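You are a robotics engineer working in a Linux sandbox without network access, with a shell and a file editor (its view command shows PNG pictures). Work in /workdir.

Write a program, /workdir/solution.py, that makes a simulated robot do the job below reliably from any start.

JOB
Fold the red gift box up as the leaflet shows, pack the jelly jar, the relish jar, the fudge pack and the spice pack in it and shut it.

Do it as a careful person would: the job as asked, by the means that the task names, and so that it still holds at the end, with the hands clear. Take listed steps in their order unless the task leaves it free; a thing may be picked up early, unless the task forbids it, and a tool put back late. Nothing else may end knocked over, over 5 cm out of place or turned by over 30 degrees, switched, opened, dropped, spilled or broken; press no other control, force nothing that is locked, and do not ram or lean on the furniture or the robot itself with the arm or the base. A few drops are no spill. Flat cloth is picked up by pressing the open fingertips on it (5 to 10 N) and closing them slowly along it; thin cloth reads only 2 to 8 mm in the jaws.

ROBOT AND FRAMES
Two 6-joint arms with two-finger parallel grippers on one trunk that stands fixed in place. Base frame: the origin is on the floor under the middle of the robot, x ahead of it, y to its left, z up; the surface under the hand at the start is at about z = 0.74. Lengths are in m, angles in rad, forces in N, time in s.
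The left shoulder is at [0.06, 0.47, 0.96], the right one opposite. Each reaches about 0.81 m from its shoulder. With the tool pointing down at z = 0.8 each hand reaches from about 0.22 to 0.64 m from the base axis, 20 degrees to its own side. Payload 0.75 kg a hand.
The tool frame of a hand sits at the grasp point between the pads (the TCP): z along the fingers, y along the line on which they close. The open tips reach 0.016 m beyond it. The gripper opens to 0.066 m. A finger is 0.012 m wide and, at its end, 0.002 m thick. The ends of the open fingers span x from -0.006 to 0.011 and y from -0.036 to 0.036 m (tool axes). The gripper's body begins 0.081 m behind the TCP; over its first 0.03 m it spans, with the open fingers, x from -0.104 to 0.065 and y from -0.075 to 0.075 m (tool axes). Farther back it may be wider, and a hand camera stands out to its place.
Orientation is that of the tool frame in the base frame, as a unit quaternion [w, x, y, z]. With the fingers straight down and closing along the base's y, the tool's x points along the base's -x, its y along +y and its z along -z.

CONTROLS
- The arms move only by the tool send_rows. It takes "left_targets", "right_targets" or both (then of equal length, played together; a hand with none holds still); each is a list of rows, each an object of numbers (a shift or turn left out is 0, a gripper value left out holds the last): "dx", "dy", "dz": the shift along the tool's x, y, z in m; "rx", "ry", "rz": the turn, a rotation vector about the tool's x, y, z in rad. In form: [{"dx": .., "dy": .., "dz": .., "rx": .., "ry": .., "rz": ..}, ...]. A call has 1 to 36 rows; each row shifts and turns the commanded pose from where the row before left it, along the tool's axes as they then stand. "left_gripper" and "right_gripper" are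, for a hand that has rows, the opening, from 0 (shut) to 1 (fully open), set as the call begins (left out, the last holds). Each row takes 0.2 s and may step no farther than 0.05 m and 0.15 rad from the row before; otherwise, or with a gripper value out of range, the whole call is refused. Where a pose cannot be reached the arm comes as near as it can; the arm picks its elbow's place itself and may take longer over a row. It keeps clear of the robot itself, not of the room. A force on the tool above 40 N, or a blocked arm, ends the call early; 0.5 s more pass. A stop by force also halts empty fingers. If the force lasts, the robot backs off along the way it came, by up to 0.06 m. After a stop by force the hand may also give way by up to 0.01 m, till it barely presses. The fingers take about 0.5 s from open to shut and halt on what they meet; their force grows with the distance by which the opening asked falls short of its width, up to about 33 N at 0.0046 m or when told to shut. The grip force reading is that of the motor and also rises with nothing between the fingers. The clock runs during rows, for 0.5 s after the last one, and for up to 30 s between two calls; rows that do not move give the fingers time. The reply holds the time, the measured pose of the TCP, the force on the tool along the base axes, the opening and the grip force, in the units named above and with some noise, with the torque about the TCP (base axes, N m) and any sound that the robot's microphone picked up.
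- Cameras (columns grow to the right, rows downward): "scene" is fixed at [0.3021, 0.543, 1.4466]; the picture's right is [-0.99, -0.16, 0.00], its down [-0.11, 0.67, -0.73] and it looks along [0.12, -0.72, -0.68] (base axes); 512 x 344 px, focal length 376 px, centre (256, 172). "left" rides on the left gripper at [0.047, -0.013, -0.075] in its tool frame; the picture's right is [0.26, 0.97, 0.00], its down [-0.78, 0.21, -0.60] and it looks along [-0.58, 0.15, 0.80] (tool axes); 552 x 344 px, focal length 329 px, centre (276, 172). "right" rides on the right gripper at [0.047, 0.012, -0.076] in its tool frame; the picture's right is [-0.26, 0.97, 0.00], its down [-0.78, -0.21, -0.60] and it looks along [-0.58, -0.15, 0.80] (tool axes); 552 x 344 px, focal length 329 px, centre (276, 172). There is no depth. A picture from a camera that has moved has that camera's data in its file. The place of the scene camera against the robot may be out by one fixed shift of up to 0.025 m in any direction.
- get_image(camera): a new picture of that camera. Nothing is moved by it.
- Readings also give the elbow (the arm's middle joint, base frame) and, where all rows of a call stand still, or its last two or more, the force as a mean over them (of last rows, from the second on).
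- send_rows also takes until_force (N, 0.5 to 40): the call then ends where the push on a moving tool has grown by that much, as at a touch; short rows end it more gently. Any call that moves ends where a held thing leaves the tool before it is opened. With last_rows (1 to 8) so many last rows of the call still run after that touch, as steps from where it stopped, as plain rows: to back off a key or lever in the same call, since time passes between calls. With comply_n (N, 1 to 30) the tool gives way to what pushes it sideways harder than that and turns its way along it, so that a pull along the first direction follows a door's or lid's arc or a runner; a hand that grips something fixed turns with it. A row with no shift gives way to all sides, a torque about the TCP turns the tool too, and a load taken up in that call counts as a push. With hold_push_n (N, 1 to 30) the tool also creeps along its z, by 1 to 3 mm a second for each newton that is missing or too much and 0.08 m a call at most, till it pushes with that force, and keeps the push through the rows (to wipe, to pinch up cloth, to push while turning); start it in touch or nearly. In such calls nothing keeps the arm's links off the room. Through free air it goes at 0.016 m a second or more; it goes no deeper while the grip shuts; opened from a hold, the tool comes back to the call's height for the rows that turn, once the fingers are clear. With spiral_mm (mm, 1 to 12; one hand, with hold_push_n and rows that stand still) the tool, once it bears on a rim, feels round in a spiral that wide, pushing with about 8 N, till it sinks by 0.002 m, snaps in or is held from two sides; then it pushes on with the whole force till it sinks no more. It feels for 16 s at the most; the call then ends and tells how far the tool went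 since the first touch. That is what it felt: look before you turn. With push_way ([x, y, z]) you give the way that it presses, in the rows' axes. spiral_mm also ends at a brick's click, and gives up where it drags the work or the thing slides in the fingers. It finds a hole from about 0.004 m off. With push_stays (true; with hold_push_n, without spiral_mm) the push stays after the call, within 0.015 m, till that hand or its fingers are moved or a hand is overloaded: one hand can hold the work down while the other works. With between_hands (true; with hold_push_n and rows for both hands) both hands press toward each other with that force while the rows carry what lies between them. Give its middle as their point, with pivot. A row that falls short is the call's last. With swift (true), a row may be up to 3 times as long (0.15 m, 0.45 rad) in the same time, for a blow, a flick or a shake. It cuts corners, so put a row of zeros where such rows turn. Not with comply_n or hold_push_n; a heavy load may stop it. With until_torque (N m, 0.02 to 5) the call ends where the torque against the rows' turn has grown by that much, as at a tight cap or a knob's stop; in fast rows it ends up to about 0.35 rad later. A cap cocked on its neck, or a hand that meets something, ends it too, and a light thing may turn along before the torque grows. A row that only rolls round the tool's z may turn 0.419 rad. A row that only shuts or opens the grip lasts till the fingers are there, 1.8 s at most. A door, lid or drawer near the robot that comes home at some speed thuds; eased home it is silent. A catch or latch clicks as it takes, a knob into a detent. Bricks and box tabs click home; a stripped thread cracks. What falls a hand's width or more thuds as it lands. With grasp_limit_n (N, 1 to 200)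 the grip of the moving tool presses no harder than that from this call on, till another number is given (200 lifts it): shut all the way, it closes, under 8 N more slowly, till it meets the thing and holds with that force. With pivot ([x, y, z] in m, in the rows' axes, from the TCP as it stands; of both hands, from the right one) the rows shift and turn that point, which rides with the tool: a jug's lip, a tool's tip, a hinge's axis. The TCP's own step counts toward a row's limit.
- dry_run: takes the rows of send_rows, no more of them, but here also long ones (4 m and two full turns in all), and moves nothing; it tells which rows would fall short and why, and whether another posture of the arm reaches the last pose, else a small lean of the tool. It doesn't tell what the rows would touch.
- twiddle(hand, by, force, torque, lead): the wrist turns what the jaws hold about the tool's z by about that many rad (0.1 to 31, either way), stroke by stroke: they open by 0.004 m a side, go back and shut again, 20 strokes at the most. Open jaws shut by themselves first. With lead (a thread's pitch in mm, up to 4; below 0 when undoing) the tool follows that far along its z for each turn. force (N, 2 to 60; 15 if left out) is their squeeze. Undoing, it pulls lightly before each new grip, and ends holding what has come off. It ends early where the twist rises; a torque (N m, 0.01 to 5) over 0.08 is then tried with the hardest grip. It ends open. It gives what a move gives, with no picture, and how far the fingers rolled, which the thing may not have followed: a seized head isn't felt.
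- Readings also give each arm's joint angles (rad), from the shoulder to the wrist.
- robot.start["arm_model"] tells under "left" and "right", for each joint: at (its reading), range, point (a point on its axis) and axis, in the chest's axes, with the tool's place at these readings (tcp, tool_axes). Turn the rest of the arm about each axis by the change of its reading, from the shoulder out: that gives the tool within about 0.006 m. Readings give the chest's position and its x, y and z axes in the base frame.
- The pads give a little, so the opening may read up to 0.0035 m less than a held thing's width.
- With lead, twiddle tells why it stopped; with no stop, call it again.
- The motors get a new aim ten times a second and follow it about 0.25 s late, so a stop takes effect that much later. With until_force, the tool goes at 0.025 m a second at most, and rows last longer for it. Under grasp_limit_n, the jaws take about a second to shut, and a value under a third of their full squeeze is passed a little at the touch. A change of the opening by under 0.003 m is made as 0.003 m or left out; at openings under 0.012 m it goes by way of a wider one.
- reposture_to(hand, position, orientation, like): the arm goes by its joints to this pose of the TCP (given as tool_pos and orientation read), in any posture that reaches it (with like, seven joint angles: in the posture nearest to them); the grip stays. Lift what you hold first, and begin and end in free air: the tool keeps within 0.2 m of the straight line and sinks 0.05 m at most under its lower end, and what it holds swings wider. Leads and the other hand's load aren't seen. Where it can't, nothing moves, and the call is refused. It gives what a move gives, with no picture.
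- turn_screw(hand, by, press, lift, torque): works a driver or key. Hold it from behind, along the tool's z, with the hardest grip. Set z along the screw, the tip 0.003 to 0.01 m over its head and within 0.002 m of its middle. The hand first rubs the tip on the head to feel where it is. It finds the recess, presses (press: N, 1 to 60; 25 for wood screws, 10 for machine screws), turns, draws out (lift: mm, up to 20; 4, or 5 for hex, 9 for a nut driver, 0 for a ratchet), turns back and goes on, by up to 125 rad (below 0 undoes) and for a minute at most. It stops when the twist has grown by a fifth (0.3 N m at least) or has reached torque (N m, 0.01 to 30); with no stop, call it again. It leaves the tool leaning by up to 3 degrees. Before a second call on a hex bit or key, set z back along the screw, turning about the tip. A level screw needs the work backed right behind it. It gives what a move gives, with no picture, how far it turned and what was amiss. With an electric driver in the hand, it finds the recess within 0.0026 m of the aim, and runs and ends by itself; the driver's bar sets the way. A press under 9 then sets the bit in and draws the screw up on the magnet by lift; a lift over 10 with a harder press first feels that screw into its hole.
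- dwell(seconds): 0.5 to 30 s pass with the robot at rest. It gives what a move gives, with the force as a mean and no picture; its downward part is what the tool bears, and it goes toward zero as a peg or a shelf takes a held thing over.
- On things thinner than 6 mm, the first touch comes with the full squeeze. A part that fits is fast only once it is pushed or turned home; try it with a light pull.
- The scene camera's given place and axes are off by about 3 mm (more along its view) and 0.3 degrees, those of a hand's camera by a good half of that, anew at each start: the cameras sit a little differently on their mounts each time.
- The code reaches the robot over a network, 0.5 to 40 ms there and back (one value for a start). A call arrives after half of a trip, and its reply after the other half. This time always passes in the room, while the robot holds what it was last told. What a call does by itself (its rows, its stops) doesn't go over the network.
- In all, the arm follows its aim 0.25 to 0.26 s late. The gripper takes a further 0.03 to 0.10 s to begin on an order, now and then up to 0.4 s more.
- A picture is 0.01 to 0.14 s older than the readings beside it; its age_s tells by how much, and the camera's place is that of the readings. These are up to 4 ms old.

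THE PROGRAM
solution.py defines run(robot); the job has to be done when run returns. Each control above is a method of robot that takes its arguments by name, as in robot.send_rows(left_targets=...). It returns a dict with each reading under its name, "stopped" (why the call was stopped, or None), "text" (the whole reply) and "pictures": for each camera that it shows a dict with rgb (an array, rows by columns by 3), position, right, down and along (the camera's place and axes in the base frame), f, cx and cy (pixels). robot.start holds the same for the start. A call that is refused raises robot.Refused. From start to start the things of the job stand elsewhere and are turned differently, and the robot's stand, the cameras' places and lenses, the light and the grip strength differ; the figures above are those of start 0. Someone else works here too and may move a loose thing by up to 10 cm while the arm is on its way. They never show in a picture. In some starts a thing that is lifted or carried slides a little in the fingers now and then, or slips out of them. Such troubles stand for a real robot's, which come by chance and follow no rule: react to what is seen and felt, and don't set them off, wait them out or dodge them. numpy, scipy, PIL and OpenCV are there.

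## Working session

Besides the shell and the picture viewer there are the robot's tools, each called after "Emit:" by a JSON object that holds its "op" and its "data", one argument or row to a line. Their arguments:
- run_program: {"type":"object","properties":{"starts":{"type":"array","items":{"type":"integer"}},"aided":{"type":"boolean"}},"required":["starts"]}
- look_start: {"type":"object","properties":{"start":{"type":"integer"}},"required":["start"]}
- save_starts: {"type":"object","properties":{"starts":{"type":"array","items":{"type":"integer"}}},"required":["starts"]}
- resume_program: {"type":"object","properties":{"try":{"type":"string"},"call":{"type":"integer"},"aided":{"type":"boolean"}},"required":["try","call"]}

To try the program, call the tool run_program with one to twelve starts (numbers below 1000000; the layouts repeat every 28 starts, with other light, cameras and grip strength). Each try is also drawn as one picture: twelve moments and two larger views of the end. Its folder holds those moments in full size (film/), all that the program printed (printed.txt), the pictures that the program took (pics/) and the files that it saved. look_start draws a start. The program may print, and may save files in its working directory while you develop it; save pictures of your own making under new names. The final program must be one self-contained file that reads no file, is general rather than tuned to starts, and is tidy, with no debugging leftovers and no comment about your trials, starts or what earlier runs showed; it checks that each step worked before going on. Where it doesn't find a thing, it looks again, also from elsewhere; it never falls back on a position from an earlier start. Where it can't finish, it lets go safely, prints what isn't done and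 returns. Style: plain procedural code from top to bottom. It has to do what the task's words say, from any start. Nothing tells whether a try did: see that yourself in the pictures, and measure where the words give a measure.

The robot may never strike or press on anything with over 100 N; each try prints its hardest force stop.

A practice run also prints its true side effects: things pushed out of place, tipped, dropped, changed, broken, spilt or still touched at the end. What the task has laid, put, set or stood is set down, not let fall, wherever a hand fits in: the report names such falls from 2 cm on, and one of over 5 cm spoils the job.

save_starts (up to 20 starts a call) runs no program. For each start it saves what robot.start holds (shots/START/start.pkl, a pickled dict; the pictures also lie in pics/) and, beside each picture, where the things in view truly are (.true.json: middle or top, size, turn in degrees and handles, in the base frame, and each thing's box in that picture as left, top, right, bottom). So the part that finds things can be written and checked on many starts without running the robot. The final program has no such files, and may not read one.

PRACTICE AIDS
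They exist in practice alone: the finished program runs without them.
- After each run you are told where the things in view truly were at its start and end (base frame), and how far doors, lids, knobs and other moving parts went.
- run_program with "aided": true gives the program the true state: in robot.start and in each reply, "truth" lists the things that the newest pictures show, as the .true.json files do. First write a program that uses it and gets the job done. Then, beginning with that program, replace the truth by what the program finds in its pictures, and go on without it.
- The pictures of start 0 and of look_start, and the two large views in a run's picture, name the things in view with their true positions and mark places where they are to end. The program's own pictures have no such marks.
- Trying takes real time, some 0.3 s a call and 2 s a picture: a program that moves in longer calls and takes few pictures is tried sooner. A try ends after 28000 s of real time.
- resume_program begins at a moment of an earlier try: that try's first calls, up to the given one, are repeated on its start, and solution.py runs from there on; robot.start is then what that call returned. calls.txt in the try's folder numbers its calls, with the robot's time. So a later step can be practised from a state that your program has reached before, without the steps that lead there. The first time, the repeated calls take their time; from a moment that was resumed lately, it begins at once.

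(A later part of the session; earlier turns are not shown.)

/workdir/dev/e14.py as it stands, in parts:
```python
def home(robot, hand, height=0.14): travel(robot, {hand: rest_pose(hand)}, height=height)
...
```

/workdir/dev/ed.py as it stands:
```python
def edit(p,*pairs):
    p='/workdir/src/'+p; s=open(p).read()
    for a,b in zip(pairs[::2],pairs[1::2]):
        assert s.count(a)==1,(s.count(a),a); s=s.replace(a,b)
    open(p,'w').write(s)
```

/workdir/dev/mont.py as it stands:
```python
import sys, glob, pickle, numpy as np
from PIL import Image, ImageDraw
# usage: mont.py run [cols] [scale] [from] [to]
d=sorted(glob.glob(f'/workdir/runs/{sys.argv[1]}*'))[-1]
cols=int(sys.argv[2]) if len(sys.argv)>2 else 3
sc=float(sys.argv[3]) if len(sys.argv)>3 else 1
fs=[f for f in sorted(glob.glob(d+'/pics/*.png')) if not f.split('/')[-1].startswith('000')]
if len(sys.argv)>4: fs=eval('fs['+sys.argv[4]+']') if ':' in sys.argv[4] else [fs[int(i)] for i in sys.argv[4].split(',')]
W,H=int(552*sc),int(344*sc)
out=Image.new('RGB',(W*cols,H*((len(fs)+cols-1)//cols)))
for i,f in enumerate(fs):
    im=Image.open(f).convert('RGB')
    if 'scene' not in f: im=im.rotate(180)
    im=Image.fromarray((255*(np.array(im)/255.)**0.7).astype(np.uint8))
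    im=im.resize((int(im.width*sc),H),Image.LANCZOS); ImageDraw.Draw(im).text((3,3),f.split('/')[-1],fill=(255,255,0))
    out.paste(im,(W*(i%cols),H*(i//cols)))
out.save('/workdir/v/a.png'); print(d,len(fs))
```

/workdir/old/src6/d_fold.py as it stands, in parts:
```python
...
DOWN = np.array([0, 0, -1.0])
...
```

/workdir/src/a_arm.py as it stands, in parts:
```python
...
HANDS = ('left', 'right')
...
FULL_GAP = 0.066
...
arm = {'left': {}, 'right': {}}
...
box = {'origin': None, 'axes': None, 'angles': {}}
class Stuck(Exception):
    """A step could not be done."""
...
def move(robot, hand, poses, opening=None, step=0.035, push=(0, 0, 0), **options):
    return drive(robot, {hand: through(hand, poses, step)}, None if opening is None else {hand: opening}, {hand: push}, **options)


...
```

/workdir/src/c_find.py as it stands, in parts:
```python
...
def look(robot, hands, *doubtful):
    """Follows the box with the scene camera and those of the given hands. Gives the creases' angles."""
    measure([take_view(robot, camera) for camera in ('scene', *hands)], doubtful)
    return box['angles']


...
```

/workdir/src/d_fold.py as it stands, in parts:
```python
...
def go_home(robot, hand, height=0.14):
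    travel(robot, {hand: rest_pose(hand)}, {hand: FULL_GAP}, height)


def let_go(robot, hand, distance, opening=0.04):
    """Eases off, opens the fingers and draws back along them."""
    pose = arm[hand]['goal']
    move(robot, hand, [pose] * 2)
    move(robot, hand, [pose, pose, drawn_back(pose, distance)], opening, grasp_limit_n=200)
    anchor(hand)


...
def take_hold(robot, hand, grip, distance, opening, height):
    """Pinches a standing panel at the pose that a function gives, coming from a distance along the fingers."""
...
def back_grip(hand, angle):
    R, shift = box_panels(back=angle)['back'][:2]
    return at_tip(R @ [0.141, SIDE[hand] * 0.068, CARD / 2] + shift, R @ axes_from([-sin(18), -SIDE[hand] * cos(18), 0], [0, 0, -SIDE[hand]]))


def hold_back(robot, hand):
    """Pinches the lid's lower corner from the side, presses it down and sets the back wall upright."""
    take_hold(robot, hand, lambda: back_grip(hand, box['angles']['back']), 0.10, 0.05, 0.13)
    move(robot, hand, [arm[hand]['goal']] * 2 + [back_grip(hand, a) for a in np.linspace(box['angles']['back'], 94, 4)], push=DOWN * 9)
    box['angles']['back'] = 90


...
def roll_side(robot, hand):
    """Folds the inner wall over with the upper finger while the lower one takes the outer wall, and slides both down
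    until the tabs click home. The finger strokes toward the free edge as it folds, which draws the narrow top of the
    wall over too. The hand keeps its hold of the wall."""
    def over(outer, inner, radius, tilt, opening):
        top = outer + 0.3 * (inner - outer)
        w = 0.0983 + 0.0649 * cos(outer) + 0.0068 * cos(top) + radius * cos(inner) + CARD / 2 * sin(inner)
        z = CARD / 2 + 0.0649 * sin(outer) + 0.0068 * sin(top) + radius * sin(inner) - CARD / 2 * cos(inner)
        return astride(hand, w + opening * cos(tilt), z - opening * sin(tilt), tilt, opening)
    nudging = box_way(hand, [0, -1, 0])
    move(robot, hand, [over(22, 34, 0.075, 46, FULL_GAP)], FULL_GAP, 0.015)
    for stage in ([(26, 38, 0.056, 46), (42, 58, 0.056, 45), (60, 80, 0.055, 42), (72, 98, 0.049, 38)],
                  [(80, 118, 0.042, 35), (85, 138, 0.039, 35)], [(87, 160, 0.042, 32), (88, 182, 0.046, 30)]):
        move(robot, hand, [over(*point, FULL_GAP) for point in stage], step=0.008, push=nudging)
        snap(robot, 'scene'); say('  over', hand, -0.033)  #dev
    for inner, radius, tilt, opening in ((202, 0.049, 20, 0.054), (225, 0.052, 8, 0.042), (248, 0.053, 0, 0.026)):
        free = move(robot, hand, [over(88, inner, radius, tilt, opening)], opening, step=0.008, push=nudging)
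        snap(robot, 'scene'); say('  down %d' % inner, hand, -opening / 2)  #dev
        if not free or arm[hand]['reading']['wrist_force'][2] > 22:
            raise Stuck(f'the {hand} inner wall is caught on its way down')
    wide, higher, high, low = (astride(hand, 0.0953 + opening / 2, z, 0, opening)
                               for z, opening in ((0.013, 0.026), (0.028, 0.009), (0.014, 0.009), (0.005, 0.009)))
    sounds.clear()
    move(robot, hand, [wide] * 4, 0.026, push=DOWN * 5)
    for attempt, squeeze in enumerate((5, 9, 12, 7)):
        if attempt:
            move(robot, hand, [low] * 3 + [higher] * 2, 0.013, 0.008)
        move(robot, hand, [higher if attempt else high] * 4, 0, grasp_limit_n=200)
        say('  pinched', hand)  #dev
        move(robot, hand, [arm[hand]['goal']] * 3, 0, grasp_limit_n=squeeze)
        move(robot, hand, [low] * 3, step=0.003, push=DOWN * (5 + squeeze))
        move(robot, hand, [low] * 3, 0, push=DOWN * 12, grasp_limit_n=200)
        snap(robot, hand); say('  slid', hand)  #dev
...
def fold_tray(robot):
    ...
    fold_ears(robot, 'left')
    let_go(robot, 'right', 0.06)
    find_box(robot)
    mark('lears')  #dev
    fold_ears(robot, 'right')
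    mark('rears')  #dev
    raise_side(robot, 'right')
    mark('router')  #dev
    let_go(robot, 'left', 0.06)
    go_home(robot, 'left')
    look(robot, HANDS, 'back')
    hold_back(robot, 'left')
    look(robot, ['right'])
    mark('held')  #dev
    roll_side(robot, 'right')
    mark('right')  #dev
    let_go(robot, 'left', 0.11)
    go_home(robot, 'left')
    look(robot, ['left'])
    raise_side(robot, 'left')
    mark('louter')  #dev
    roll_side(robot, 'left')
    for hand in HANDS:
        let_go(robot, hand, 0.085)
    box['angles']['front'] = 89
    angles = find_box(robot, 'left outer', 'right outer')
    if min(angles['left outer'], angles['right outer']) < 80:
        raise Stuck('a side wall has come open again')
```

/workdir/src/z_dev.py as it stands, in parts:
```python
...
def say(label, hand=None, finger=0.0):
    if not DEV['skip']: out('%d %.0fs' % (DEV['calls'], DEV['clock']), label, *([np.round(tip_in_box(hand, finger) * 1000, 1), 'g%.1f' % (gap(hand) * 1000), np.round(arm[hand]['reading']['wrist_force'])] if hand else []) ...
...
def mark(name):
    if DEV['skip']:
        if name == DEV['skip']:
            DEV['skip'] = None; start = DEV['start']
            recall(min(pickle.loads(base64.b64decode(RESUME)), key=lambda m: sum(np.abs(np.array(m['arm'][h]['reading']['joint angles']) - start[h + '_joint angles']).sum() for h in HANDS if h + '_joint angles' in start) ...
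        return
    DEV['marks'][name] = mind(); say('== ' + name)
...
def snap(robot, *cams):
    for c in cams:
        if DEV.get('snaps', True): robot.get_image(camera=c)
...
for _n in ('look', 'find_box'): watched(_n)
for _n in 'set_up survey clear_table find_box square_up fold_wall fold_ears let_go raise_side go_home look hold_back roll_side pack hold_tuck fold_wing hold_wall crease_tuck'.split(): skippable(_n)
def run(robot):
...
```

```bash
cd /workdir; for s in 5 24; do sed -n '/== step1/,$p' runs/048_start$s/dev.txt | cut -c1-210; echo; done
```

```text
80 117s == step1  | 246 -46 741 y2 t0
   see 85 find_box share 0.83 err [-0.7 -0.4 -0.1] 
   see 95 find_box share 0.85 err [-1.9  0.8 -0.9] 
95 132s   dragged  | 286 -6 742 y2 t0
95 132s == flat  | 286 -6 742 y2 t0
   see 100 look share 0.84 err [-3.2  0.8 -1.2] 
102 143s   butt [ 86.3 153.8   0.3] g65.9 [-11.  20.  10.]  | 286 -6 742 y2 t0
104 147s   up [90.2 77.8 59. ] g65.2 [-7.  6.  9.] lbe=106 | 288 -5 742 y1 t0
   see 108 look share 0.76 err [-3.4  3.3 -2.3] *lbe-2
112 161s   pinch [103.5 107.4  16.6] g2.0 [-11.   7.   5.] lbe=49 | 288 -5 742 y1 t0
117 185s   held [ 32.9 111.8  37. ] g2.0 [ 4. -3. -5.] back=139 lbe=-26 | 404 1 743 y-8 t1
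   see 125 find_box share 0.80 err [-3.8  2.1 -0.9] *back+1
125 198s == back back=80? lbe=6? | 423 -4 741 y-2 t0
125 198s == work back=80? lbe=6? | 423 -4 741 y-2 t0
   BAD 130 look share 0.73 err [-5.1  1.6 -1.7] 
132 208s   butt [-92.9 152.9   0.6] g65.9 [ -8. -19.  11.] back=79? lbe=6 | 423 -4 742 y-2 t0
134 213s   up [-89.9  63.4  45.2] g65.9 [-5. -7.  2.] back=79 lbe=6 rfe=125 | 424 -2 742 y-2 t0
   BAD 138 look share 0.80 err [-5.   2.9 -1.1] *rfe-3
142 223s   pinch [-105.2   98.7   22.3] g2.0 [-1. -4.  3.] back=79? lbe=6 rfe=79 | 424 -3 742 y-2 t0
148 249s   held [-32.  108.9  34.5] g2.0 [-3. -1.  6.] front=146 back=75 lfe=-23 lbe=6? rfe=-28 ro=2 | 443 -7 745 y-13 t2
   BAD 156 find_box share 0.84 err [-4.5  1.5 -1.2] *front+3 lfe+9
   BAD 168 find_box share 0.80 err [-4.4  2.2 -1. ] lfe+9
168 277s   dragged front=87? back=75? lfe=-10 lbe=6 rfe=5 | 424 -1 742 y0 t0
168 277s == front front=87? back=75? lfe=-10 lbe=6 rfe=5 | 424 -1 742 y0 t0
171 285s   pinch [-63.4  47.   38.6] g2.0 [-5. -6.  5.] back=74 lfe=-10 lbe=6? rfe=5 | 423 -1 742 y-1 t0
   BAD 174 look share 0.86 err [-5.   2.6 -0.7] lfe+9
179 311s   over [41.1 56.2 25.6] g0.0 [-4.  2.  4.] back=72 lfe=-10 lbe=146 rfe=5 | 423 -1 742 y-1 t0
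186 336s   over [-33.9  59.1  25.9] g0.0 [ 3. -2. -0.] back=72 lfe=163 lbe=87 rfe=5 | 423 -1 742 y-1 t0
   BAD 191 look share 0.88 err [-4.7  1.4 -1. ] *lfe-8 *lbe+4
   BAD 198 find_box share 0.82 err [-4.2  2.3 -0.4] lfe-8
198 354s == lears back=72? lfe=98 lbe=87 rfe=5 | 424 0 741 y-1 t0
201 362s   pinch [-64.2  46.2  38.1] g2.0 [ 0. -0.  2.] back=72 lfe=98 lbe=87 rfe=5 | 424 0 742 y-1 t0
   BAD 204 look share 0.72 err [-4.5  0.8 -0.2] lfe-8
209 389s   over [43.  55.9 24.9] g0.0 [-5. -3.  3.] front=87 back=71 lfe=98 lbe=87 rfe=5 rbe=146 | 423 1 742 y0 t0
216 414s   over [-31.6  62.5  24.3] g0.0 [-0. -2.  1.] front=87 back=71 lfe=98 lbe=87 rfe=148 rbe=87 | 422 2 742 y0 t0
   see 221 look share 0.77 err [-3.4 -0.6 -1. ] lfe-8 *rfe+2 *rbe+3
221 423s == rears front=87 back=71? lfe=98 lbe=87 rbe=87 | 422 2 742 y0 t0
   see 224 look share 0.72 err [-3.   2.6 -1. ] lfe-8
   ! call 226 ['lift_side', 'prise', 'move'] ['stopped in row 5 (right hand): the force on the tool passed its limit at 40 N (the readings are from after the stop); the commanded pose is now the measured one']
226 430s   butt [-40.1 239.7   0.9] g65.7 [6. 4. 0.] back=71? lfe=98 lbe=87 rbe=87 | 422 2 741 y0 t0
228 432s   up [-39.3 210.9  51.4] g65.9 [-10. -12.   4.] back=71? lfe=98 lbe=87 rbe=87 rt=24 ri=22 | 425 5 741 y0 t0
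   see 231 look share 0.73 err [-3.7  1.7 -1.3] lfe-8 *ri+2
236 449s   up [-28.1 103.9  45.5] g65.9 [-6. -7.  3.] back=71? lfe=98 lbe=87 rbe=87 ro=80 rt=8 ri=7 | 426 5 741 y0 t0
   BAD 239 look share 0.74 err [-4.6  0.  -1.5] lfe-8 *ro+2 *ri+1
239 452s == router back=71 lfe=98 lbe=87 rbe=87? ro=28 rt=5 ri=4 | 424 4 742 y0 t0
   BAD 246 look share 0.86 err [-6.   1.9 -1.3] front+9 *back+0 lfe-8
249 468s   pinch [90.  67.5 73.4] g2.0 [-7.  4.  4.] front=80? back=72 lfe=97 lbe=87 rbe=87? ro=32 rt=5 ri=4 | 430 -7 742 y0 t0
   BAD 252 look share 0.81 err [-5.1  2.  -1.9] front+9 lfe-8
252 470s == held front=80? lid=2 lfe=97 lbe=87 rbe=87? ro=31 rt=5 ri=4 | 425 -3 741 y0 t0
255 475s   over [-29.1 128.8 114.4] g64.8 [-12. -16.   5.] front=80? lid=2 lfe=97 lbe=87 rbe=87? ro=61 rt=10 ri=8 | 432 10 742 y-2 t0
257 477s   over [-18.7 100.9  95.8] g64.1 [-11. -22.  10.] front=80? lid=2 lfe=97 lbe=87 lw=4 rbe=87? ro=61 rt=10 ri=8 | 444 33 741 y-5 t0
259 479s   over [-4.4 86.7 69.6] g63.3 [-11. -28.  12.] front=80? lid=2 lfe=97 lbe=87 lw=6 ro=56 rt=14 ri=12 | 451 45 741 y-6 t0
261 480s   down 202 [-4.  86.8 51.1] g51.2 [-15. -30.  11.] front=80? lid=2 lfe=97 lbe=87 lw=8 ro=57 rt=14 ri=11 | 454 52 741 y-7 t0
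263 481s   down 225 [-14.1  64.1  47.1] g41.4 [-4. -9.  4.] front=80? lid=2 lfe=97 lbe=87 lw=5 rt=14 ri=8 | 439 33 741 y-7 t0
265 482s   down 248 [-18.7  76.7  39. ] g23.9 [-12. -19.  24.] front=80? lid=3 lfe=97 lbe=87 lw=3 rfe=94 rbe=110 rt=23 ri=10 | 437 27 741 y-5 t0
273 496s END front=80 back=80? lfe=96 lbe=86 rbe=87? ro=50? rt=11 ri=7 | 446 101 741 y-15 t0

180 245s == step1  | 281 41 742 y-6 t0
   see 185 find_box share 0.87 err [-0.6 -0.3  0.1] 
   see 195 find_box share 0.92 err [-1.   0.3  0.1] 
195 259s   dragged  | 282 11 742 y-3 t0
195 259s == flat  | 282 11 742 y-3 t0
   see 200 look share 0.84 err [-0.5 -0.2  0.1] 
202 270s   butt [ 89.7 153.    1. ] g66.0 [-9. 20. 13.]  | 282 11 742 y-3 t0
204 274s   up [93.2 79.3 60.5] g65.3 [-8.  7. 10.] lbe=105 | 284 12 742 y-4 t0
   see 208 look share 0.76 err [ 1.7 -1.2  0.6] *lbe-3
212 287s   pinch [105.9 108.4  18.4] g1.9 [-15.   7.   7.] lbe=48 | 284 12 742 y-4 t0
217 311s   held [ 36.4 113.5  38.4] g2.0 [ 5. -2. -5.] back=139 lbe=-24 | 404 21 743 y-13 t1
   see 225 find_box share 0.85 err [-1.8 -0.3 -0.1] *back-1
225 324s == back back=79? lbe=6? | 429 13 741 y-3 t0
225 324s == work back=79? lbe=6? | 429 13 741 y-3 t0
   see 231 look share 0.80 err [0.9 0.5 0.5] 
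233 335s   butt [-90.1 153.5   1.5] g66.0 [-10. -24.  18.] back=79? lbe=6 | 429 13 742 y-3 t0
235 340s   up [-88.6  66.1  42.4] g65.7 [ -8. -11.   3.] back=79 lbe=6 rfe=128 | 430 14 742 y-3 t0
   see 239 look share 0.87 err [-0.1 -0.   0.7] *rfe+1
243 350s   pinch [-103.7   97.3   23. ] g1.9 [-5. -8.  6.] back=79? lbe=6 rfe=81 | 430 14 742 y-3 t0
249 375s   held [-31.3 107.8  33. ] g2.3 [-5. -1.  6.] front=146 back=76 lfe=-24 lbe=6? rfe=-33 ro=2 | 448 17 746 y-6 t2
   see 257 find_box share 0.73 err [-0.2  1.6  0.7] *front+2 lfe+10
   see 267 find_box share 0.73 err [-0.5  1.4  0.2] lfe+10
267 400s   dragged front=87? back=72? lfe=-10 lbe=5? rfe=7 | 422 3 742 y-1 t0
267 400s == front front=87? back=72? lfe=-10 lbe=5? rfe=7 | 422 3 742 y-1 t0
270 408s   pinch [-63.4  47.3  40.9] g1.9 [-7. -8.  4.] back=71 lfe=-10 lbe=5? rfe=7 | 425 4 742 y-1 t0
   see 273 look share 0.79 err [-0.4  1.5  0.4] lfe+10
278 435s   over [44.5 57.1 25.1] g0.0 [-5.  3.  3.] back=70 lfe=-10 lbe=147 rfe=7 | 425 4 742 y-1 t0
285 460s   over [-31.3  64.2  25.3] g0.0 [ 2.  1. -1.] back=70 lfe=149 rfe=7 | 425 4 742 y-1 t0
   see 290 look share 0.88 err [1.4 1.  0.4] *lfe+1 *lbe+2
   see 297 find_box share 0.78 err [-1.4 -1.7 -0.2] 
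297 477s == lears back=70? rfe=7 | 426 6 741 y-1 t0
300 485s   pinch [-64.4  47.5  38.6] g1.9 [-7.  7.  4.] back=70 rfe=7 | 426 6 742 y-1 t0
   see 303 look share 0.75 err [-0.6 -2.4 -0.3] 
308 511s   over [43.5 55.7 25.3] g0.0 [-5. -4.  3.] back=71 rfe=7 rbe=152 | 425 6 742 y-1 t0
315 536s   over [-30.   59.4  25. ] g0.0 [-0. -2.  2.] back=71 rfe=150 | 425 6 742 y-1 t0
   see 320 look share 0.78 err [-0.1 -0.4  0.3] *rfe+1 *rbe+2
320 545s == rears back=71? | 425 6 742 y-1 t0
   see 323 look share 0.80 err [-1.  -0.1  0.1] 
325 552s   butt [-39.7 235.3   1.1] g66.0 [ -7. -18.  13.] back=71 | 425 6 742 y-1 t0
327 554s   up [-35.4 209.7  54.5] g66.0 [-12. -14.   8.] back=71 rt=14 ri=38 | 426 8 741 y0 t0
   see 330 look share 0.79 err [-0.4  0.4  0.1] *ri-4
335 571s   up [-13.9 109.3  53. ] g66.0 [-1. -7. 13.] back=71? ro=78 rt=-8 ri=-6 | 426 9 742 y0 t0
   see 338 look share 0.81 err [1.4 1.  0.9] *ro-0 *ri-1
338 574s == router back=71 ro=34 ri=-2 | 426 9 742 y0 t0
   see 345 look share 0.86 err [0.1 1.3 0.3] *back+1
348 589s   pinch [87.9 67.6 73.6] g1.9 [-12.   5.   6.] back=71 ro=34 ri=-2 | 425 5 742 y0 t0
   see 351 look share 0.84 err [ 0.7  0.5 -0.1] 
351 592s == held lid=2 ro=34 ri=-2 | 426 5 741 y1 t0
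354 597s   over [-24.  129.6 115.5] g64.8 [-12. -18.   8.] lid=3 ro=64 rt=4 ri=7 | 436 22 743 y0 t1
356 598s   over [-13.4 101.   96. ] g64.2 [-10. -21.  10.] lw=2 ro=61 rt=6 ri=11 | 450 45 741 y-3 t0
358 600s   over [ 1.2 88.9 71.1] g63.1 [-12. -29.  15.] lw=5 ro=58 rt=8 ri=16 | 455 56 741 y-4 t0
360 601s   down 202 [ 2.8 92.3 50.4] g50.6 [-12. -30.  10.] lw=6 ro=59 rt=8 ri=14 | 455 60 741 y-5 t0
   ! call 361 ['<lambda>', 'roll_side', 'move'] ['stopped in row 2 (right hand): the force on the tool passed its limit at 40 N (the readings are from after the stop); the commanded pose is now the measured one
362 602s   down 225 [  9.  100.1  39.4] g40.9 [-3. -5.  2.] lid=3 lw=7 ro=52 rt=12 ri=23 | 459 68 742 y-5 t0
370 616s END front=87 back=80 lbe=87 ro=41? ri=3? | 375 133 741 y36 t0
```

```bash
cd /workdir; for s in 2 6 8 10 12 16 27; do sed -n '/== held/,/down 202/p' runs/044_start$s/dev.txt | cut -c1-170; done; diff <(sed -n '/^def back_grip/,/^def fold_tray/p' old/src8/d_fold.py) <(sed -n '/^def back_grip/,/^def fold_tray/p' src/d_fold.py); python3 - <<'EOF'
import glob
fs=[f for f in sorted(glob.glob('/workdir/runs/048_start24/pics/*.png')) if not f.split('/')[-1].startswith('000')]
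print([(i,f.split('/')[-1]) for i,f in enumerate(fs)][-10:])
EOF
python3 dev/mont.py 048_start24 3 1 "-8:-2"
```

```text
249 461s == held front=83? lbe=87 ro=29 ri=10 | 432 8 741 y3 t0
252 466s   over [-36.  115.1 117. ] g65.9 [ 0. -2. -6.] front=83? lbe=87 ro=73 rt=6 ri=18 | 432 8 741 y3 t0
254 468s   over [-35.7  75.6  99.2] g65.9 [-7. -8.  6.] front=83? lbe=87 rt=13 ri=29 | 432 8 741 y3 t0
256 470s   over [-34.   53.2  71.4] g65.9 [-6. -8.  6.] front=82 lbe=87 rt=57 ri=34 | 432 8 741 y3 t0
258 471s   down 202 [-32.4  49.9  54.5] g53.8 [-9. -8.  4.] front=83 lbe=87 rt=76 ri=35 | 432 8 741 y3 t0
252 464s == held front=79? back=84 lid=5 lbe=86 ro=29 rt=2 ri=8 | 429 2 742 y8 t0
255 469s   over [-34.1 113.7 117.3] g66.0 [ 2. -1. -7.] front=79? back=85 lid=4 lbe=86 ro=75 rt=7 ri=14 | 429 2 742 y7 t0
257 471s   over [-33.9  75.5  98.8] g66.0 [-8. -8.  6.] front=79? back=85 lid=4 lbe=86 rt=15 ri=25 | 429 3 741 y7 t0
259 472s   over [-31.9  53.6  72. ] g66.0 [-7. -7.  6.] front=79 back=85 lid=4 lbe=86 rfe=96 rbe=98 rt=59 ri=30 | 429 3 741 y7 t0
261 474s   down 202 [-29.6  49.8  57.2] g54.2 [-7. -8.  5.] front=80 back=85 lid=4 lbe=86 rfe=97 rbe=93 rt=62 ri=46 | 429 3 741 y7 t0
278 497s == held front=83? rbe=86? ro=28 rt=2 ri=8 | 430 1 742 y3 t0
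281 502s   over [-36.4 115.5 117.7] g65.7 [-4. -3. -4.] front=83? rbe=86? ro=72 rt=7 ri=14 | 430 1 741 y3 t0
283 504s   over [-35.7  77.2  97.9] g65.7 [-7. -8.  6.] front=83? rt=13 ri=21 | 430 1 741 y3 t0
285 506s   over [-34.9  55.1  70.8] g65.7 [-8. -9.  6.] front=83 rt=65 ri=29 | 430 1 741 y3 t0
287 507s   down 202 [-33.4  50.8  55.3] g53.9 [-8. -9.  5.] front=84 rt=84 ri=30 | 430 1 741 y3 t0
253 469s == held front=82? back=86 lid=4 lfe=93 ro=29 ri=12 | 437 6 742 y6 t0
256 474s   over [-34.1 115.6 116.1] g66.0 [ 1. -1. -7.] front=82? back=86 lid=4 lfe=93 ro=73 rt=4 ri=20 | 437 6 741 y6 t0
258 476s   over [-33.2  75.2  99.7] g66.0 [-8. -7.  6.] front=82? back=86 lid=4 lfe=93 rt=11 ri=31 | 437 6 741 y6 t0
260 478s   over [-31.1  52.1  72.9] g66.0 [-4. -5.  6.] front=82 back=86 lid=4 lfe=93? rt=54 ri=38 | 437 6 741 y6 t0
262 479s   down 202 [-29.2  48.1  55.2] g54.1 [-7. -8.  5.] front=82 back=86 lid=4 lfe=93 rfe=94 rt=73 ri=40 | 437 6 741 y6 t0
275 509s == held front=82? lid=2 lfe=94 rfe=87 ro=29 rt=6 ri=3 | 440 7 741 y6 t0
278 514s   over [-35.8 115.2 119.9] g65.9 [ 2. -1. -7.] front=82? lid=2 lfe=94 rfe=87 ro=73 rt=12 ri=8 | 440 7 742 y6 t0
280 516s   over [-34.9  75.4 101.9] g66.0 [-7. -8.  6.] front=82? lid=2 lfe=94 rt=21 ri=14 | 440 7 741 y6 t0
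282 518s   over [-34.   52.7  72.5] g66.0 [-7. -8.  6.] front=82 lid=2 lfe=94? rt=62 ri=28 | 440 7 741 y6 t0
284 519s   down 202 [-32.2  49.2  56.9] g54.1 [-8. -9.  4.] front=83 lid=2 lfe=94 rfe=95 rt=78 ri=32 | 440 7 741 y6 t0
260 474s == held front=84? back=86 lid=4 lfe=84 rfe=85? ro=29 rt=6 ri=6 | 423 6 742 y6 t0
263 479s   over [-39.5 114.5 116.5] g66.0 [ 1. -1. -8.] front=84? back=87 lid=3 lfe=84? rfe=87 ro=74 rt=11 ri=11 | 423 6 741 y6 t0
265 481s   over [-38.3  76.2  97.7] g66.0 [-7. -8.  6.] front=84? back=87 lid=3 lfe=84? rt=21 ri=19 | 423 7 741 y6 t0
267 483s   over [-36.7  53.3  70.8] g66.0 [-6. -8.  6.] front=83 back=87 lid=3 lfe=84? rt=66 ri=23 | 423 7 741 y6 t0
269 484s   down 202 [-35.5  50.   54.5] g54.2 [-7. -8.  5.] front=84 back=87 lid=3 lfe=84? rt=83 ri=25 | 423 7 741 y6 t0
276 510s == held front=82? back=86 lid=4 rfe=83? ro=28 rt=9 ri=2 | 432 6 741 y4 t0
279 515s   over [-36.2 114.6 117.4] g65.9 [ 1. -2. -7.] front=82? back=86 lid=4 rfe=86 ro=72 rt=17 ri=6 | 431 6 741 y4 t0
281 517s   over [-34.6  75.8  99.4] g65.9 [-7. -6.  6.] front=82? back=86 lid=4 rt=24 ri=10 | 431 6 741 y4 t0
283 519s   over [-33.3  52.9  71.7] g65.9 [-8. -8.  6.] front=82 back=86 lid=4 rfe=94 rt=70 ri=16 | 431 6 741 y4 t0
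285 520s   down 202 [-31.6  49.8  56.4] g54.0 [-8. -9.  5.] front=83 back=86 lid=4 rfe=96 rt=79 ri=28 | 431 6 741 y4 t0
9c9
<     move(robot, hand, [arm[hand]['goal']] * 2 + [back_grip(hand, a) for a in np.linspace(box['angles']['back'], 90, 4)], push=DOWN * 9)
---
>     move(robot, hand, [arm[hand]['goal']] * 2 + [back_grip(hand, a) for a in np.linspace(box['angles']['back'], 94, 4)], push=DOWN * 9)
74c74,75
<     wide, high, low = (astride(hand, 0.0953 + opening / 2, z, 0, opening) for z, opening in ((0.013, 0.026), (0.014, 0.009), (0.005, 0.009)))
---
>     wide, higher, high, low = (astride(hand, 0.0953 + opening / 2, z, 0, opening)
>                                for z, opening in ((0.013, 0.026), (0.028, 0.009), (0.014, 0.009), (0.005, 0.009)))
76,78c77,81
<     for squeeze in (5, 8, 12, 12):
<         move(robot, hand, [wide] * 4, 0.026, push=DOWN * 5)
<         move(robot, hand, [high] * 4, 0, grasp_limit_n=200)
---
>     move(robot, hand, [wide] * 4, 0.026, push=DOWN * 5)
>     for attempt, squeeze in enumerate((5, 9, 12, 7)):
>         if attempt:
>             move(robot, hand, [low] * 3 + [higher] * 2, 0.013, 0.008)
>         move(robot, hand, [higher if attempt else high] * 4, 0, grasp_limit_n=200)
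80,82c83,85
<         move(robot, hand, [high] * 3, 0, grasp_limit_n=squeeze)
<         move(robot, hand, [low] * 3, step=0.003, push=DOWN * 2 * squeeze)
<         move(robot, hand, [low] * 3, 0, push=DOWN * 10, grasp_limit_n=200)
---
>         move(robot, hand, [arm[hand]['goal']] * 3, 0, grasp_limit_n=squeeze)
>         move(robot, hand, [low] * 3, step=0.003, push=DOWN * (5 + squeeze))
>         move(robot, hand, [low] * 3, 0, push=DOWN * 12, grasp_limit_n=200)
[(106, '377_scene.png'), (107, '378_left.png'), (108, '379_right.png'), (109, '384_scene.png'), (110, '385_right.png'), (111, '388_scene.png'), (112, '390_scene.png'), (113, '392_scene.png'), (114, '394_scene.png'), (115, '396_scene.png')]
/workdir/runs/048_start24 6
```

View /workdir/v/a.png

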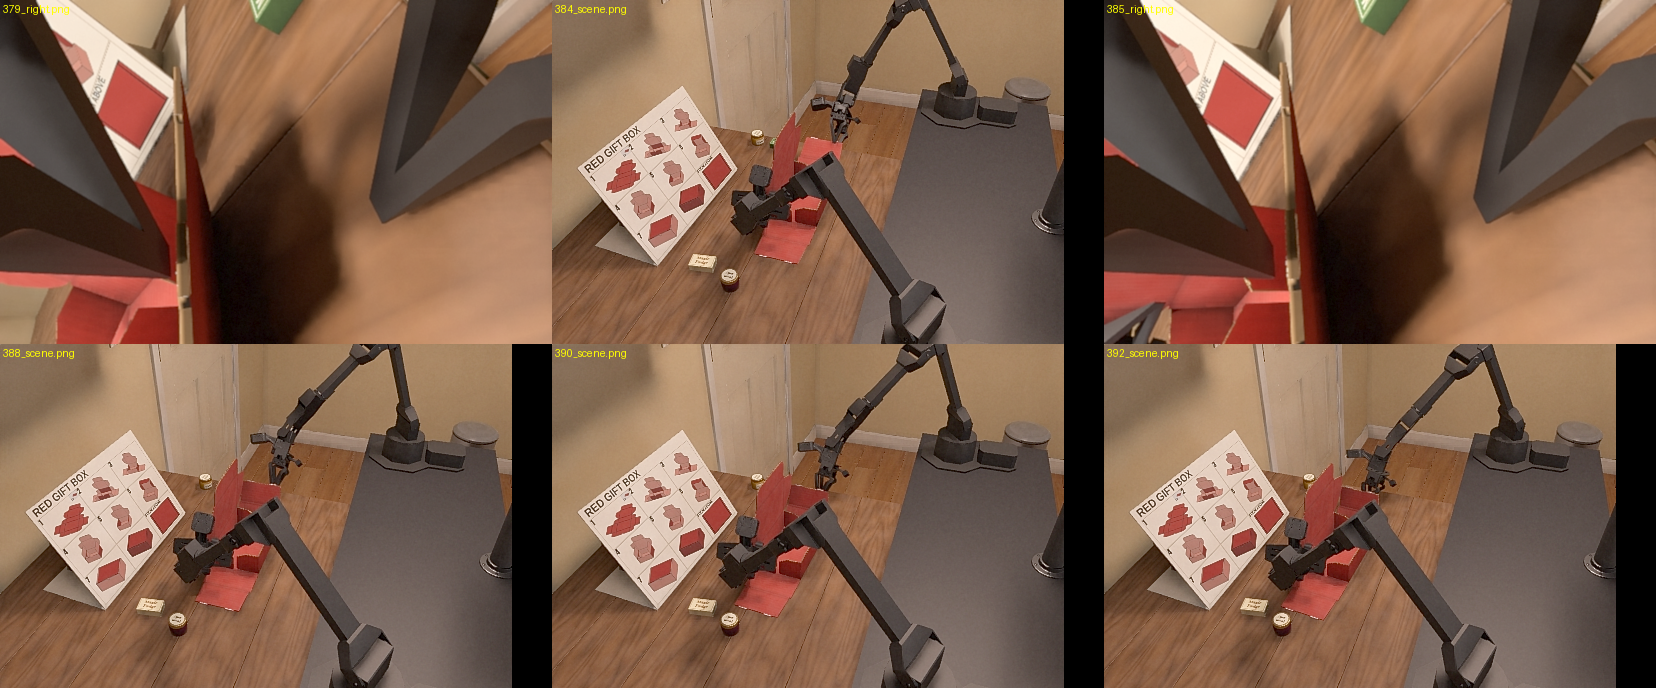

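```bash
cd /workdir; for s in 2 6 8 10 12 16 27; do grep -B4 "== router\|== louter" runs/044_start$s/dev.txt | grep "  up " | cut -c1-150; done; cat src/a_arm.py | sed -n '/^def in_box/,$p' | head -150
```

```text
225 424s   up [-39.1 203.6  55.5] g65.9 [-10. -10.   2.] front=85 back=71? lbe=87 ro=5 rt=17 ri=37 | 431 9 742 y3 t0
233 440s   up [-28.9 104.5  45.4] g65.9 [-4. -7.  3.] front=85 back=71? lbe=87 ro=83 rt=4 ri=14 | 431 9 742 y3 t0
293 510s   up [-38.7 203.7  53.8] g65.9 [-8. 10.  2.] front=86 lbe=87 lo=5 lt=15 li=38 rt=80 ri=100 | 428 7 742 y4 t0
301 526s   up [-27.4 104.9  45.1] g65.9 [-5.  8.  3.] front=86 lo=82 lt=2 li=15 rt=80 ri=100 | 429 6 742 y3 t0
228 427s   up [-37.8 211.6  53.2] g66.0 [ -6. -10.   2.] front=85 back=68? lbe=86 rt=18 ri=32 | 431 1 741 y6 t0
236 443s   up [-26.8 102.9  44.8] g66.0 [-0. -3. -2.] front=85 back=68? lbe=86 ro=85 rt=5 ri=12 | 432 2 742 y7 t0
254 460s   up [-36.7 212.7  52.3] g66.0 [-10. -13.   5.] front=85 back=71? rbe=86 rt=18 ri=31 | 429 1 741 y2 t0
262 476s   up [-28.4 104.1  44.1] g66.0 [-5. -7.  3.] front=85 back=71? rbe=86 ro=78 rt=4 ri=11 | 430 1 741 y2 t0
310 532s   up [-35.1 209.4  54.7] g66.0 [-12.  15.   8.] front=84 lt=12 li=42 rt=81 ri=100 | 434 0 742 y3 t0
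318 549s   up [-28.6 105.6  44.4] g66.0 [-4.  7.  3.] front=84 lo=84 lt=2 li=17 rt=81 ri=99 | 434 0 742 y3 t0
229 431s   up [-36.9 208.9  57.2] g66.0 [ -9. -12.   4.] front=85 back=70? lfe=94 rt=15 ri=40 | 435 5 741 y6 t0
237 448s   up [-28.8 105.9  44.3] g66.0 [-5. -6.  1.] front=85 back=70? lfe=94 ro=80 rt=2 ri=16 | 436 6 742 y6 t0
251 471s   up [-39.7 204.7  54.4] g66.0 [-9. -9.  2.] front=85 back=72? lfe=94 rfe=87 ro=11 rt=25 ri=18 | 433 6 741 y5 t0
259 487s   up [-25.9 107.9  44.6] g66.0 [-3. -7.  3.] front=85 back=72? lfe=94 ro=78 rt=8 ri=5 | 434 7 742 y6 t0
307 545s   up [-38.8 204.7  56.7] g66.0 [-11.  13.   8.] front=85 lfe=94 lt=13 li=44 rt=81 ri=100 | 443 2 741 y7 t0
315 561s   up [-26.1 103.8  44.6] g66.0 [-6.  6.  3.] front=85 lfe=94 lo=85 lt=2 li=18 rt=81 ri=99 | 443 1 741 y7 t0
236 437s   up [-40.  206.5  55.7] g66.0 [ -8. -10.   3.] front=84? back=69 lfe=84 rfe=85 rt=26 ri=27 | 425 6 741 y5 t0
244 453s   up [-26.8 101.9  44.1] g66.0 [-5. -7.  3.] front=84? back=69 lfe=84 ro=86 rt=9 ri=9 | 425 6 742 y5 t0
292 508s   up [-37.3 211.7  52.9] g66.0 [-11.  13.   7.] front=86 lfe=84 lt=15 li=34 rt=83 ri=98 | 421 5 741 y7 t0
300 525s   up [-26.7 106.3  44.6] g66.0 [-3.  5.  3.] front=85 lo=81 lt=3 li=13 rt=83 ri=97 | 422 5 741 y7 t0
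252 472s   up [-38.6 208.7  54.4] g65.9 [ -9. -11.   4.] front=85 back=69? rfe=84 rt=34 ri=18 | 431 7 741 y4 t0
260 489s   up [-27.1 104.9  42.3] g65.9 [-5. -7.  2.] front=85 back=69? ro=80 rt=13 ri=4 | 431 7 742 y4 t0
308 545s   up [-38.  205.7  56. ] g65.9 [-11.  12.   6.] front=85 lt=19 li=36 rt=82 ri=99 | 435 2 741 y4 t0
316 562s   up [-29.8 103.7  45.2] g65.9 [-4.  6.  4.] front=85 lo=85 lt=6 li=14 rt=82 ri=98 | 435 1 741 y4 t0
def in_box(hand, point, R, finger=0.0):
    """Like at_tip, for (u, w, z) and axes in the box frame; finger > 0 is the one on the hand's own side."""
    side = SIDE[hand]
    return at_tip(box['origin'] + box['axes'] @ (np.array(point) * [1, side, 1]), box['axes'] @ R, side * finger)


# ---------------------------------------------------------------- arms

def forward(hand, q):
    """Tool position and axes, and a point and the direction of each joint's axis."""
    model = arm[hand]['model']
    R, shift, points, axes = np.eye(3), arm[hand]['chest'], [], []
    for j in JOINTS:
        axis, point = unit(model['axis'][j]), np.array(model['point'][j])
        points.append(R @ point + shift)
        axes.append(R @ axis)
        step = turn(axis * (q[j] - model['at'][j]))
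        R, shift = R @ step, shift + R @ (point - step @ point)
    return R @ model['tcp'] + shift, R @ arm[hand]['tool_axes'], np.array(points), np.array(axes)


def inverse(hand, pose, q):
    """Joint angles near q for a tool pose, and the distance by which they miss it."""
    q = np.array(q, float)
    low, high = np.array(arm[hand]['model']['range']).T
    for _ in range(60):
        p, R, points, axes = forward(hand, q)
        miss = np.r_[pose[0] - p, 0.2 * R @ turn_between(R, pose[1])]
        if np.linalg.norm(miss) < 2e-5:
            break
        J = np.hstack([np.cross(axes, p - points), 0.2 * axes]).T
        step = J.T @ np.linalg.solve(J @ J.T + 1e-5 * np.eye(6), miss)
        q[JOINTS] += step * min(1, 0.3 / np.abs(step).max())
        q = np.clip(q, low + 0.03 * (high > low), high - 0.03 * (high > low))
    return q, np.linalg.norm(miss)


def posture(hand, pose):
    """Joint angles for a pose with the elbow up and the wrist bent down; None if there are none."""
    for roll in (0.0, 1.8, -1.8):
        q, miss = inverse(hand, pose, [0.7, 0.4, 0, 1.3, 0, 1.2, roll])
        if miss < 0.001 and q[5] > 0 and abs(q[4]) < 2.3:
            return q
    return None


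def read_pose(hand):
    reading = arm[hand]['reading']
    return np.array(reading['tool_pos']), Rotation.from_quat(np.roll(reading['orientation'], -1)).as_matrix()


def true_pose(hand):
    """The read pose, corrected by the joint offsets found with the hand's camera."""
    q = np.array(arm[hand]['reading']['joint angles'])
    p, R = forward(hand, q + arm[hand]['offsets'])[:2]
    return read_pose(hand)[0] + p - forward(hand, q)[0], R


def tip_in_box(hand, finger=0.0):
    p, R = true_pose(hand)
    side = SIDE[hand]
    return box['axes'].T @ (p + R @ (TIP + [0, side * finger, 0]) - box['origin']) * [1, side, 1]


def gap(hand):
    return arm[hand]['reading']['finger_gap']


def take_readings(reply):
    sounds.extend(['click'] * reply.get('text', '').count('click'))
    for hand in HANDS:
        for name in ('tool_pos', 'orientation', 'joint angles', 'finger_gap', 'wrist_force'):
            if f'{hand}_{name}' in reply:
                arm[hand]['reading'][name] = reply[f'{hand}_{name}']


def anchor(hand):
    """Takes the hand's next rows from where it is read to be; for a hand that touches nothing."""
    state = arm[hand]
    q = inverse(hand, read_pose(hand), state['reading']['joint angles'])[0]
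    state.update(q=q + state['offsets'], aim=q + state['offsets'], push=np.zeros(3),
                 command=forward(hand, q + FRICTION_LAG * state['way'])[:2])


def restart_from_reading(hand):
    arm[hand].update(way=np.zeros(7), goal=true_pose(hand))
    anchor(hand)


def set_up(robot):
    for hand in HANDS:
        model = robot.start['arm_model'][hand]
        arm[hand].update(model=model, chest=np.array(robot.start['chest position']), reading={}, offsets=np.zeros(7),
                         tool_axes=Rotation.from_matrix(np.array(model['tool_axes']).T).as_matrix(), mount=np.zeros(6))
    take_readings(robot.start)
    for hand in HANDS:
        restart_from_reading(hand)


def line(start, end, step=0.035):
    rotation = turn_between(start[1], end[1])
    count = int(np.ceil(max(np.linalg.norm(end[0] - start[0]) / step, np.linalg.norm(rotation) / 0.12, 1)))
    return [(start[0] + (end[0] - start[0]) * s, start[1] @ turn(rotation * s)) for s in np.arange(1, count + 1) / count]


def through(hand, poses, step=0.035, start=None):
    """Rows of poses along straight lines through the given ones."""
    rows = [start or arm[hand]['goal']]
    for pose in poses:
        rows += line(rows[-1], pose, step)
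    return rows[1:]


def swing(hand, pose, start=None):
    """Rows of poses along a straight line, the wrist turning the way that its joints allow."""
    start = start or arm[hand]['goal']
    q0, q1 = inverse(hand, start, arm[hand]['q'])[0], posture(hand, pose)
    if q1 is None:
        raise Stuck(f'the {hand} hand cannot reach {np.round(pose[0], 2)}')
    shares = np.linspace(0, 1, 61)
    fine = [(start[0] + (pose[0] - start[0]) * s, forward(hand, q0 + (q1 - q0) * s)[1]) for s in shares]
    cost = np.cumsum([0] + [max(np.linalg.norm(b[0] - a[0]) / 0.04, np.linalg.norm(turn_between(a[1], b[1])) / 0.12, 1e-6)
                            for a, b in zip(fine, fine[1:])])
    marks = np.interp(np.linspace(0, cost[-1], int(np.ceil(cost[-1])) + 1)[1:-1], cost, shares)
    return [(start[0] + (pose[0] - start[0]) * s, forward(hand, q0 + (q1 - q0) * s)[1]) for s in marks] + [pose]


def rows_for(hand, poses, pushes):
    """Rows for true poses: the joint offsets are taken out, and the joints' friction and give under the push are led."""
    state, rows = arm[hand], []
    for pose, push in zip(poses, pushes):
        q = inverse(hand, pose, state['q'])[0]
        points, axes = forward(hand, q)[2:]
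        aim = q.copy()
        aim[JOINTS] += np.cross(axes, pose[0] + pose[1] @ TIP - points) @ push / STIFFNESS
        state['way'] = np.clip(state['way'] + (aim - state['aim']) / 0.0015, -1, 1)
        p0, R0 = state['command']
        p, R = forward(hand, aim - state['offsets'] + FRICTION_LAG * state['way'])[:2]
        shift, rotation = R0.T @ (p - p0), turn_between(R0, R)
        share = min(1, 0.0495 / (np.linalg.norm(shift) + 1e-9), 0.149 / (np.linalg.norm(rotation) + 1e-9))
        rows.append(dict(zip(('dx', 'dy', 'dz', 'rx', 'ry', 'rz'), (share * np.r_[shift, rotation]).tolist())))
        state.update(q=q, aim=aim, goal=pose, push=push, command=(p0 + R0 @ shift * share, R0 @ turn(rotation * share)))
    return rows


def drive(robot, paths, gaps=None, pushes=None, carrying=False, **options):
    """Plays rows of poses for one hand or both, with the given finger gaps. True unless it was stopped.
    A hand's push is the force that it is to exert: one for each row, or one that it takes up over the first three."""
    count = max(len(poses) for poses in paths.values())
    forces = {}
```

```bash
cd /workdir; cat > /tmp/e.py <<'EOF'
exec(open('/workdir/dev/ed.py').read())
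edit('d_fold.py','''def hold_back(robot, hand):
    """Pinches the lid's lower corner from the side, presses it down and sets the back wall upright."""
    take_hold(robot, hand, lambda: back_grip(hand, box['angles']['back']), 0.10, 0.05, 0.13)
    move(robot, hand, [arm[hand]['goal']] * 2 + [back_grip(hand, a) for a in np.linspace(box['angles']['back'], 94, 4)], push=DOWN * 9)
    box['angles']['back'] = 90
''','''def lean_back_wall(robot, hand, angle):
    move(robot, hand, [arm[hand]['goal']] * 2 + [back_grip(hand, a) for a in np.linspace(box['angles']['back'], angle, 4)], push=DOWN * 9)
    box['angles']['back'] = angle


def hold_back(robot, hand):
    """Pinches the lid's lower corner from the side and presses it down. The lid leans out a little, for the side flap to pass its wing."""
    take_hold(robot, hand, lambda: back_grip(hand, box['angles']['back']), 0.10, 0.05, 0.13)
    lean_back_wall(robot, hand, 87)
''','''    """Folds the inner wall over with the upper finger while the lower one takes the outer wall, and slides both down
    until the tabs click home. The finger strokes toward the free edge as it folds, which draws the narrow top of the
    wall over too. The hand keeps its hold of the wall."""
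''','''    """Folds the inner wall over with the upper finger while the lower one takes the outer wall. The finger strokes
    toward the free edge as it folds, which draws the narrow top of the wall over too."""
''','''    move(robot, hand, [over(22, 34, 0.075, 46, FULL_GAP)], FULL_GAP, 0.015)
''','''    move(robot, hand, [over(26, 32, 0.088, 50, FULL_GAP), over(20, 26, 0.082, 46, FULL_GAP), over(21, 30, 0.06, 46, FULL_GAP)], FULL_GAP, 0.015)
    say('  under', hand, -0.033)  #dev
''','''            raise Stuck(f'the {hand} inner wall is caught on its way down')
''','''            raise Stuck(f'the {hand} inner wall is caught on its way down')


def lock_side(robot, hand):
    """Pinches the folded side wall and slides down it until the tabs click home. The hand keeps its hold of the wall."""
''','''    roll_side(robot, 'right')
''','''    roll_side(robot, 'right')
    lean_back_wall(robot, 'left', 95)
    mark('rolled')  #dev
    lock_side(robot, 'right')
''','''    roll_side(robot, 'left')
''','''    roll_side(robot, 'left')
    lock_side(robot, 'left')
''','''    let_go(robot, 'left', 0.06)
    go_home(robot, 'left')
    look(robot, HANDS, 'back')
''','''    let_go(robot, 'left', 0.06)
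    snap(robot, 'scene', 'left'); say('  let go', 'left')  #dev
    go_home(robot, 'left')
    look(robot, HANDS, 'back')
''')
edit('z_dev.py','hold_back roll_side','hold_back lean_back_wall lock_side roll_side')
EOF
python3 /tmp/e.py; sed -n '/^def blank_panels/,/^def edge_samples/p' src/b_see.py; cat dev/mk.py;  python3 dev/mk.py dev router 048_start5
```

```text
def blank_panels():
    """name: (parent, a point of the hinge, the way the flat panel runs from it, outline), in mm on the flat blank."""
    panels = {
        'floor': (None, (0, 0), (1, 0), both_sides([(-64, 98.3), (64, 98.3)])),
        'front': ('floor', (-64, 0), (-1, 0), both_sides([(-120, 3), (-123, 8), (-129, 10), (-129, 95), (-64, 95)])),
        'back': ('floor', (64, 0), (1, 0), both_sides([(64, 95), (129, 95)])),
        'lid': ('back', (129, 0), (1, 0), both_sides([(129, 87), (253.6, 87)])),
        'tuck': ('lid', (253.6, 0), (1, 0), both_sides([(253.6, 82.5), (298, 82.5), (306, 80), (312, 74), (314.5, 65)])),
    }
    ear = [(67, 95), (67, 151), (71, 154.5), (110, 154.5), (125, 129), (127.5, 95)]
    wing = [(132, 87), (135, 100), (143, 113), (155, 125), (185, 142), (227.5, 142), (246.5, 87)]
    for hand, side in SIDE.items():
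        for name, parent, hinge, along, points in (
                (' front ear', 'front', 95, -1, ear),
                (' back ear', 'back', 95, 1, ear),
                (' outer', 'floor', 98.3, 1, [(-65, 98.3), (-65, 163.2), (65, 163.2), (65, 98.3)]),
                (' top', hand + ' outer', 163.2, 1, [(-61, 163.2), (-61, 170), (61, 170), (61, 163.2)]),
                (' inner', hand + ' top', 170, 1, [(-61, 170), (-58.5, 233.5), (58.5, 233.5), (61, 170)]),
                (' wing', 'lid', 87, 1, wing)):
            panels[hand + name] = (parent, (0, side * hinge), (0, side), mirrored(points, along, side))
    return panels


def edge_samples(outline):
import sys, glob, pickle, base64, re
# mk.py final | mk.py dev [mark run ...]   (env EXTRA: code appended)
import os
files=sorted(glob.glob('/workdir/src/*.py'))
if sys.argv[1]=='final':
    src=''.join(open(f).read() for f in files if 'z_dev' not in f)
    open('/workdir/solution.py','w').write(''.join(l for l in src.splitlines(True) if not l.rstrip().endswith('#dev')))
    sys.exit()
src=''.join(open(f).read() for f in files); blob=None
if len(sys.argv)>2:
    ms=[]
    for pre in sys.argv[3:]:
        for d in sorted(glob.glob(f'/workdir/runs/{pre}*')):
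            m=pickle.load(open(d+'/marks.pkl','rb')).get(sys.argv[2])
            if m: ms.append(m); print('resume',d.split('/')[-1],m['calls'])
    blob=base64.b64encode(pickle.dumps(ms)).decode()
open('/workdir/solution.py','w').write(src+'\nRESUME = %r\nFROM = %r\n'%(blob,sys.argv[2] if blob else None)+os.environ.get('EXTRA','')+'\n')
resume 048_start5 239
```

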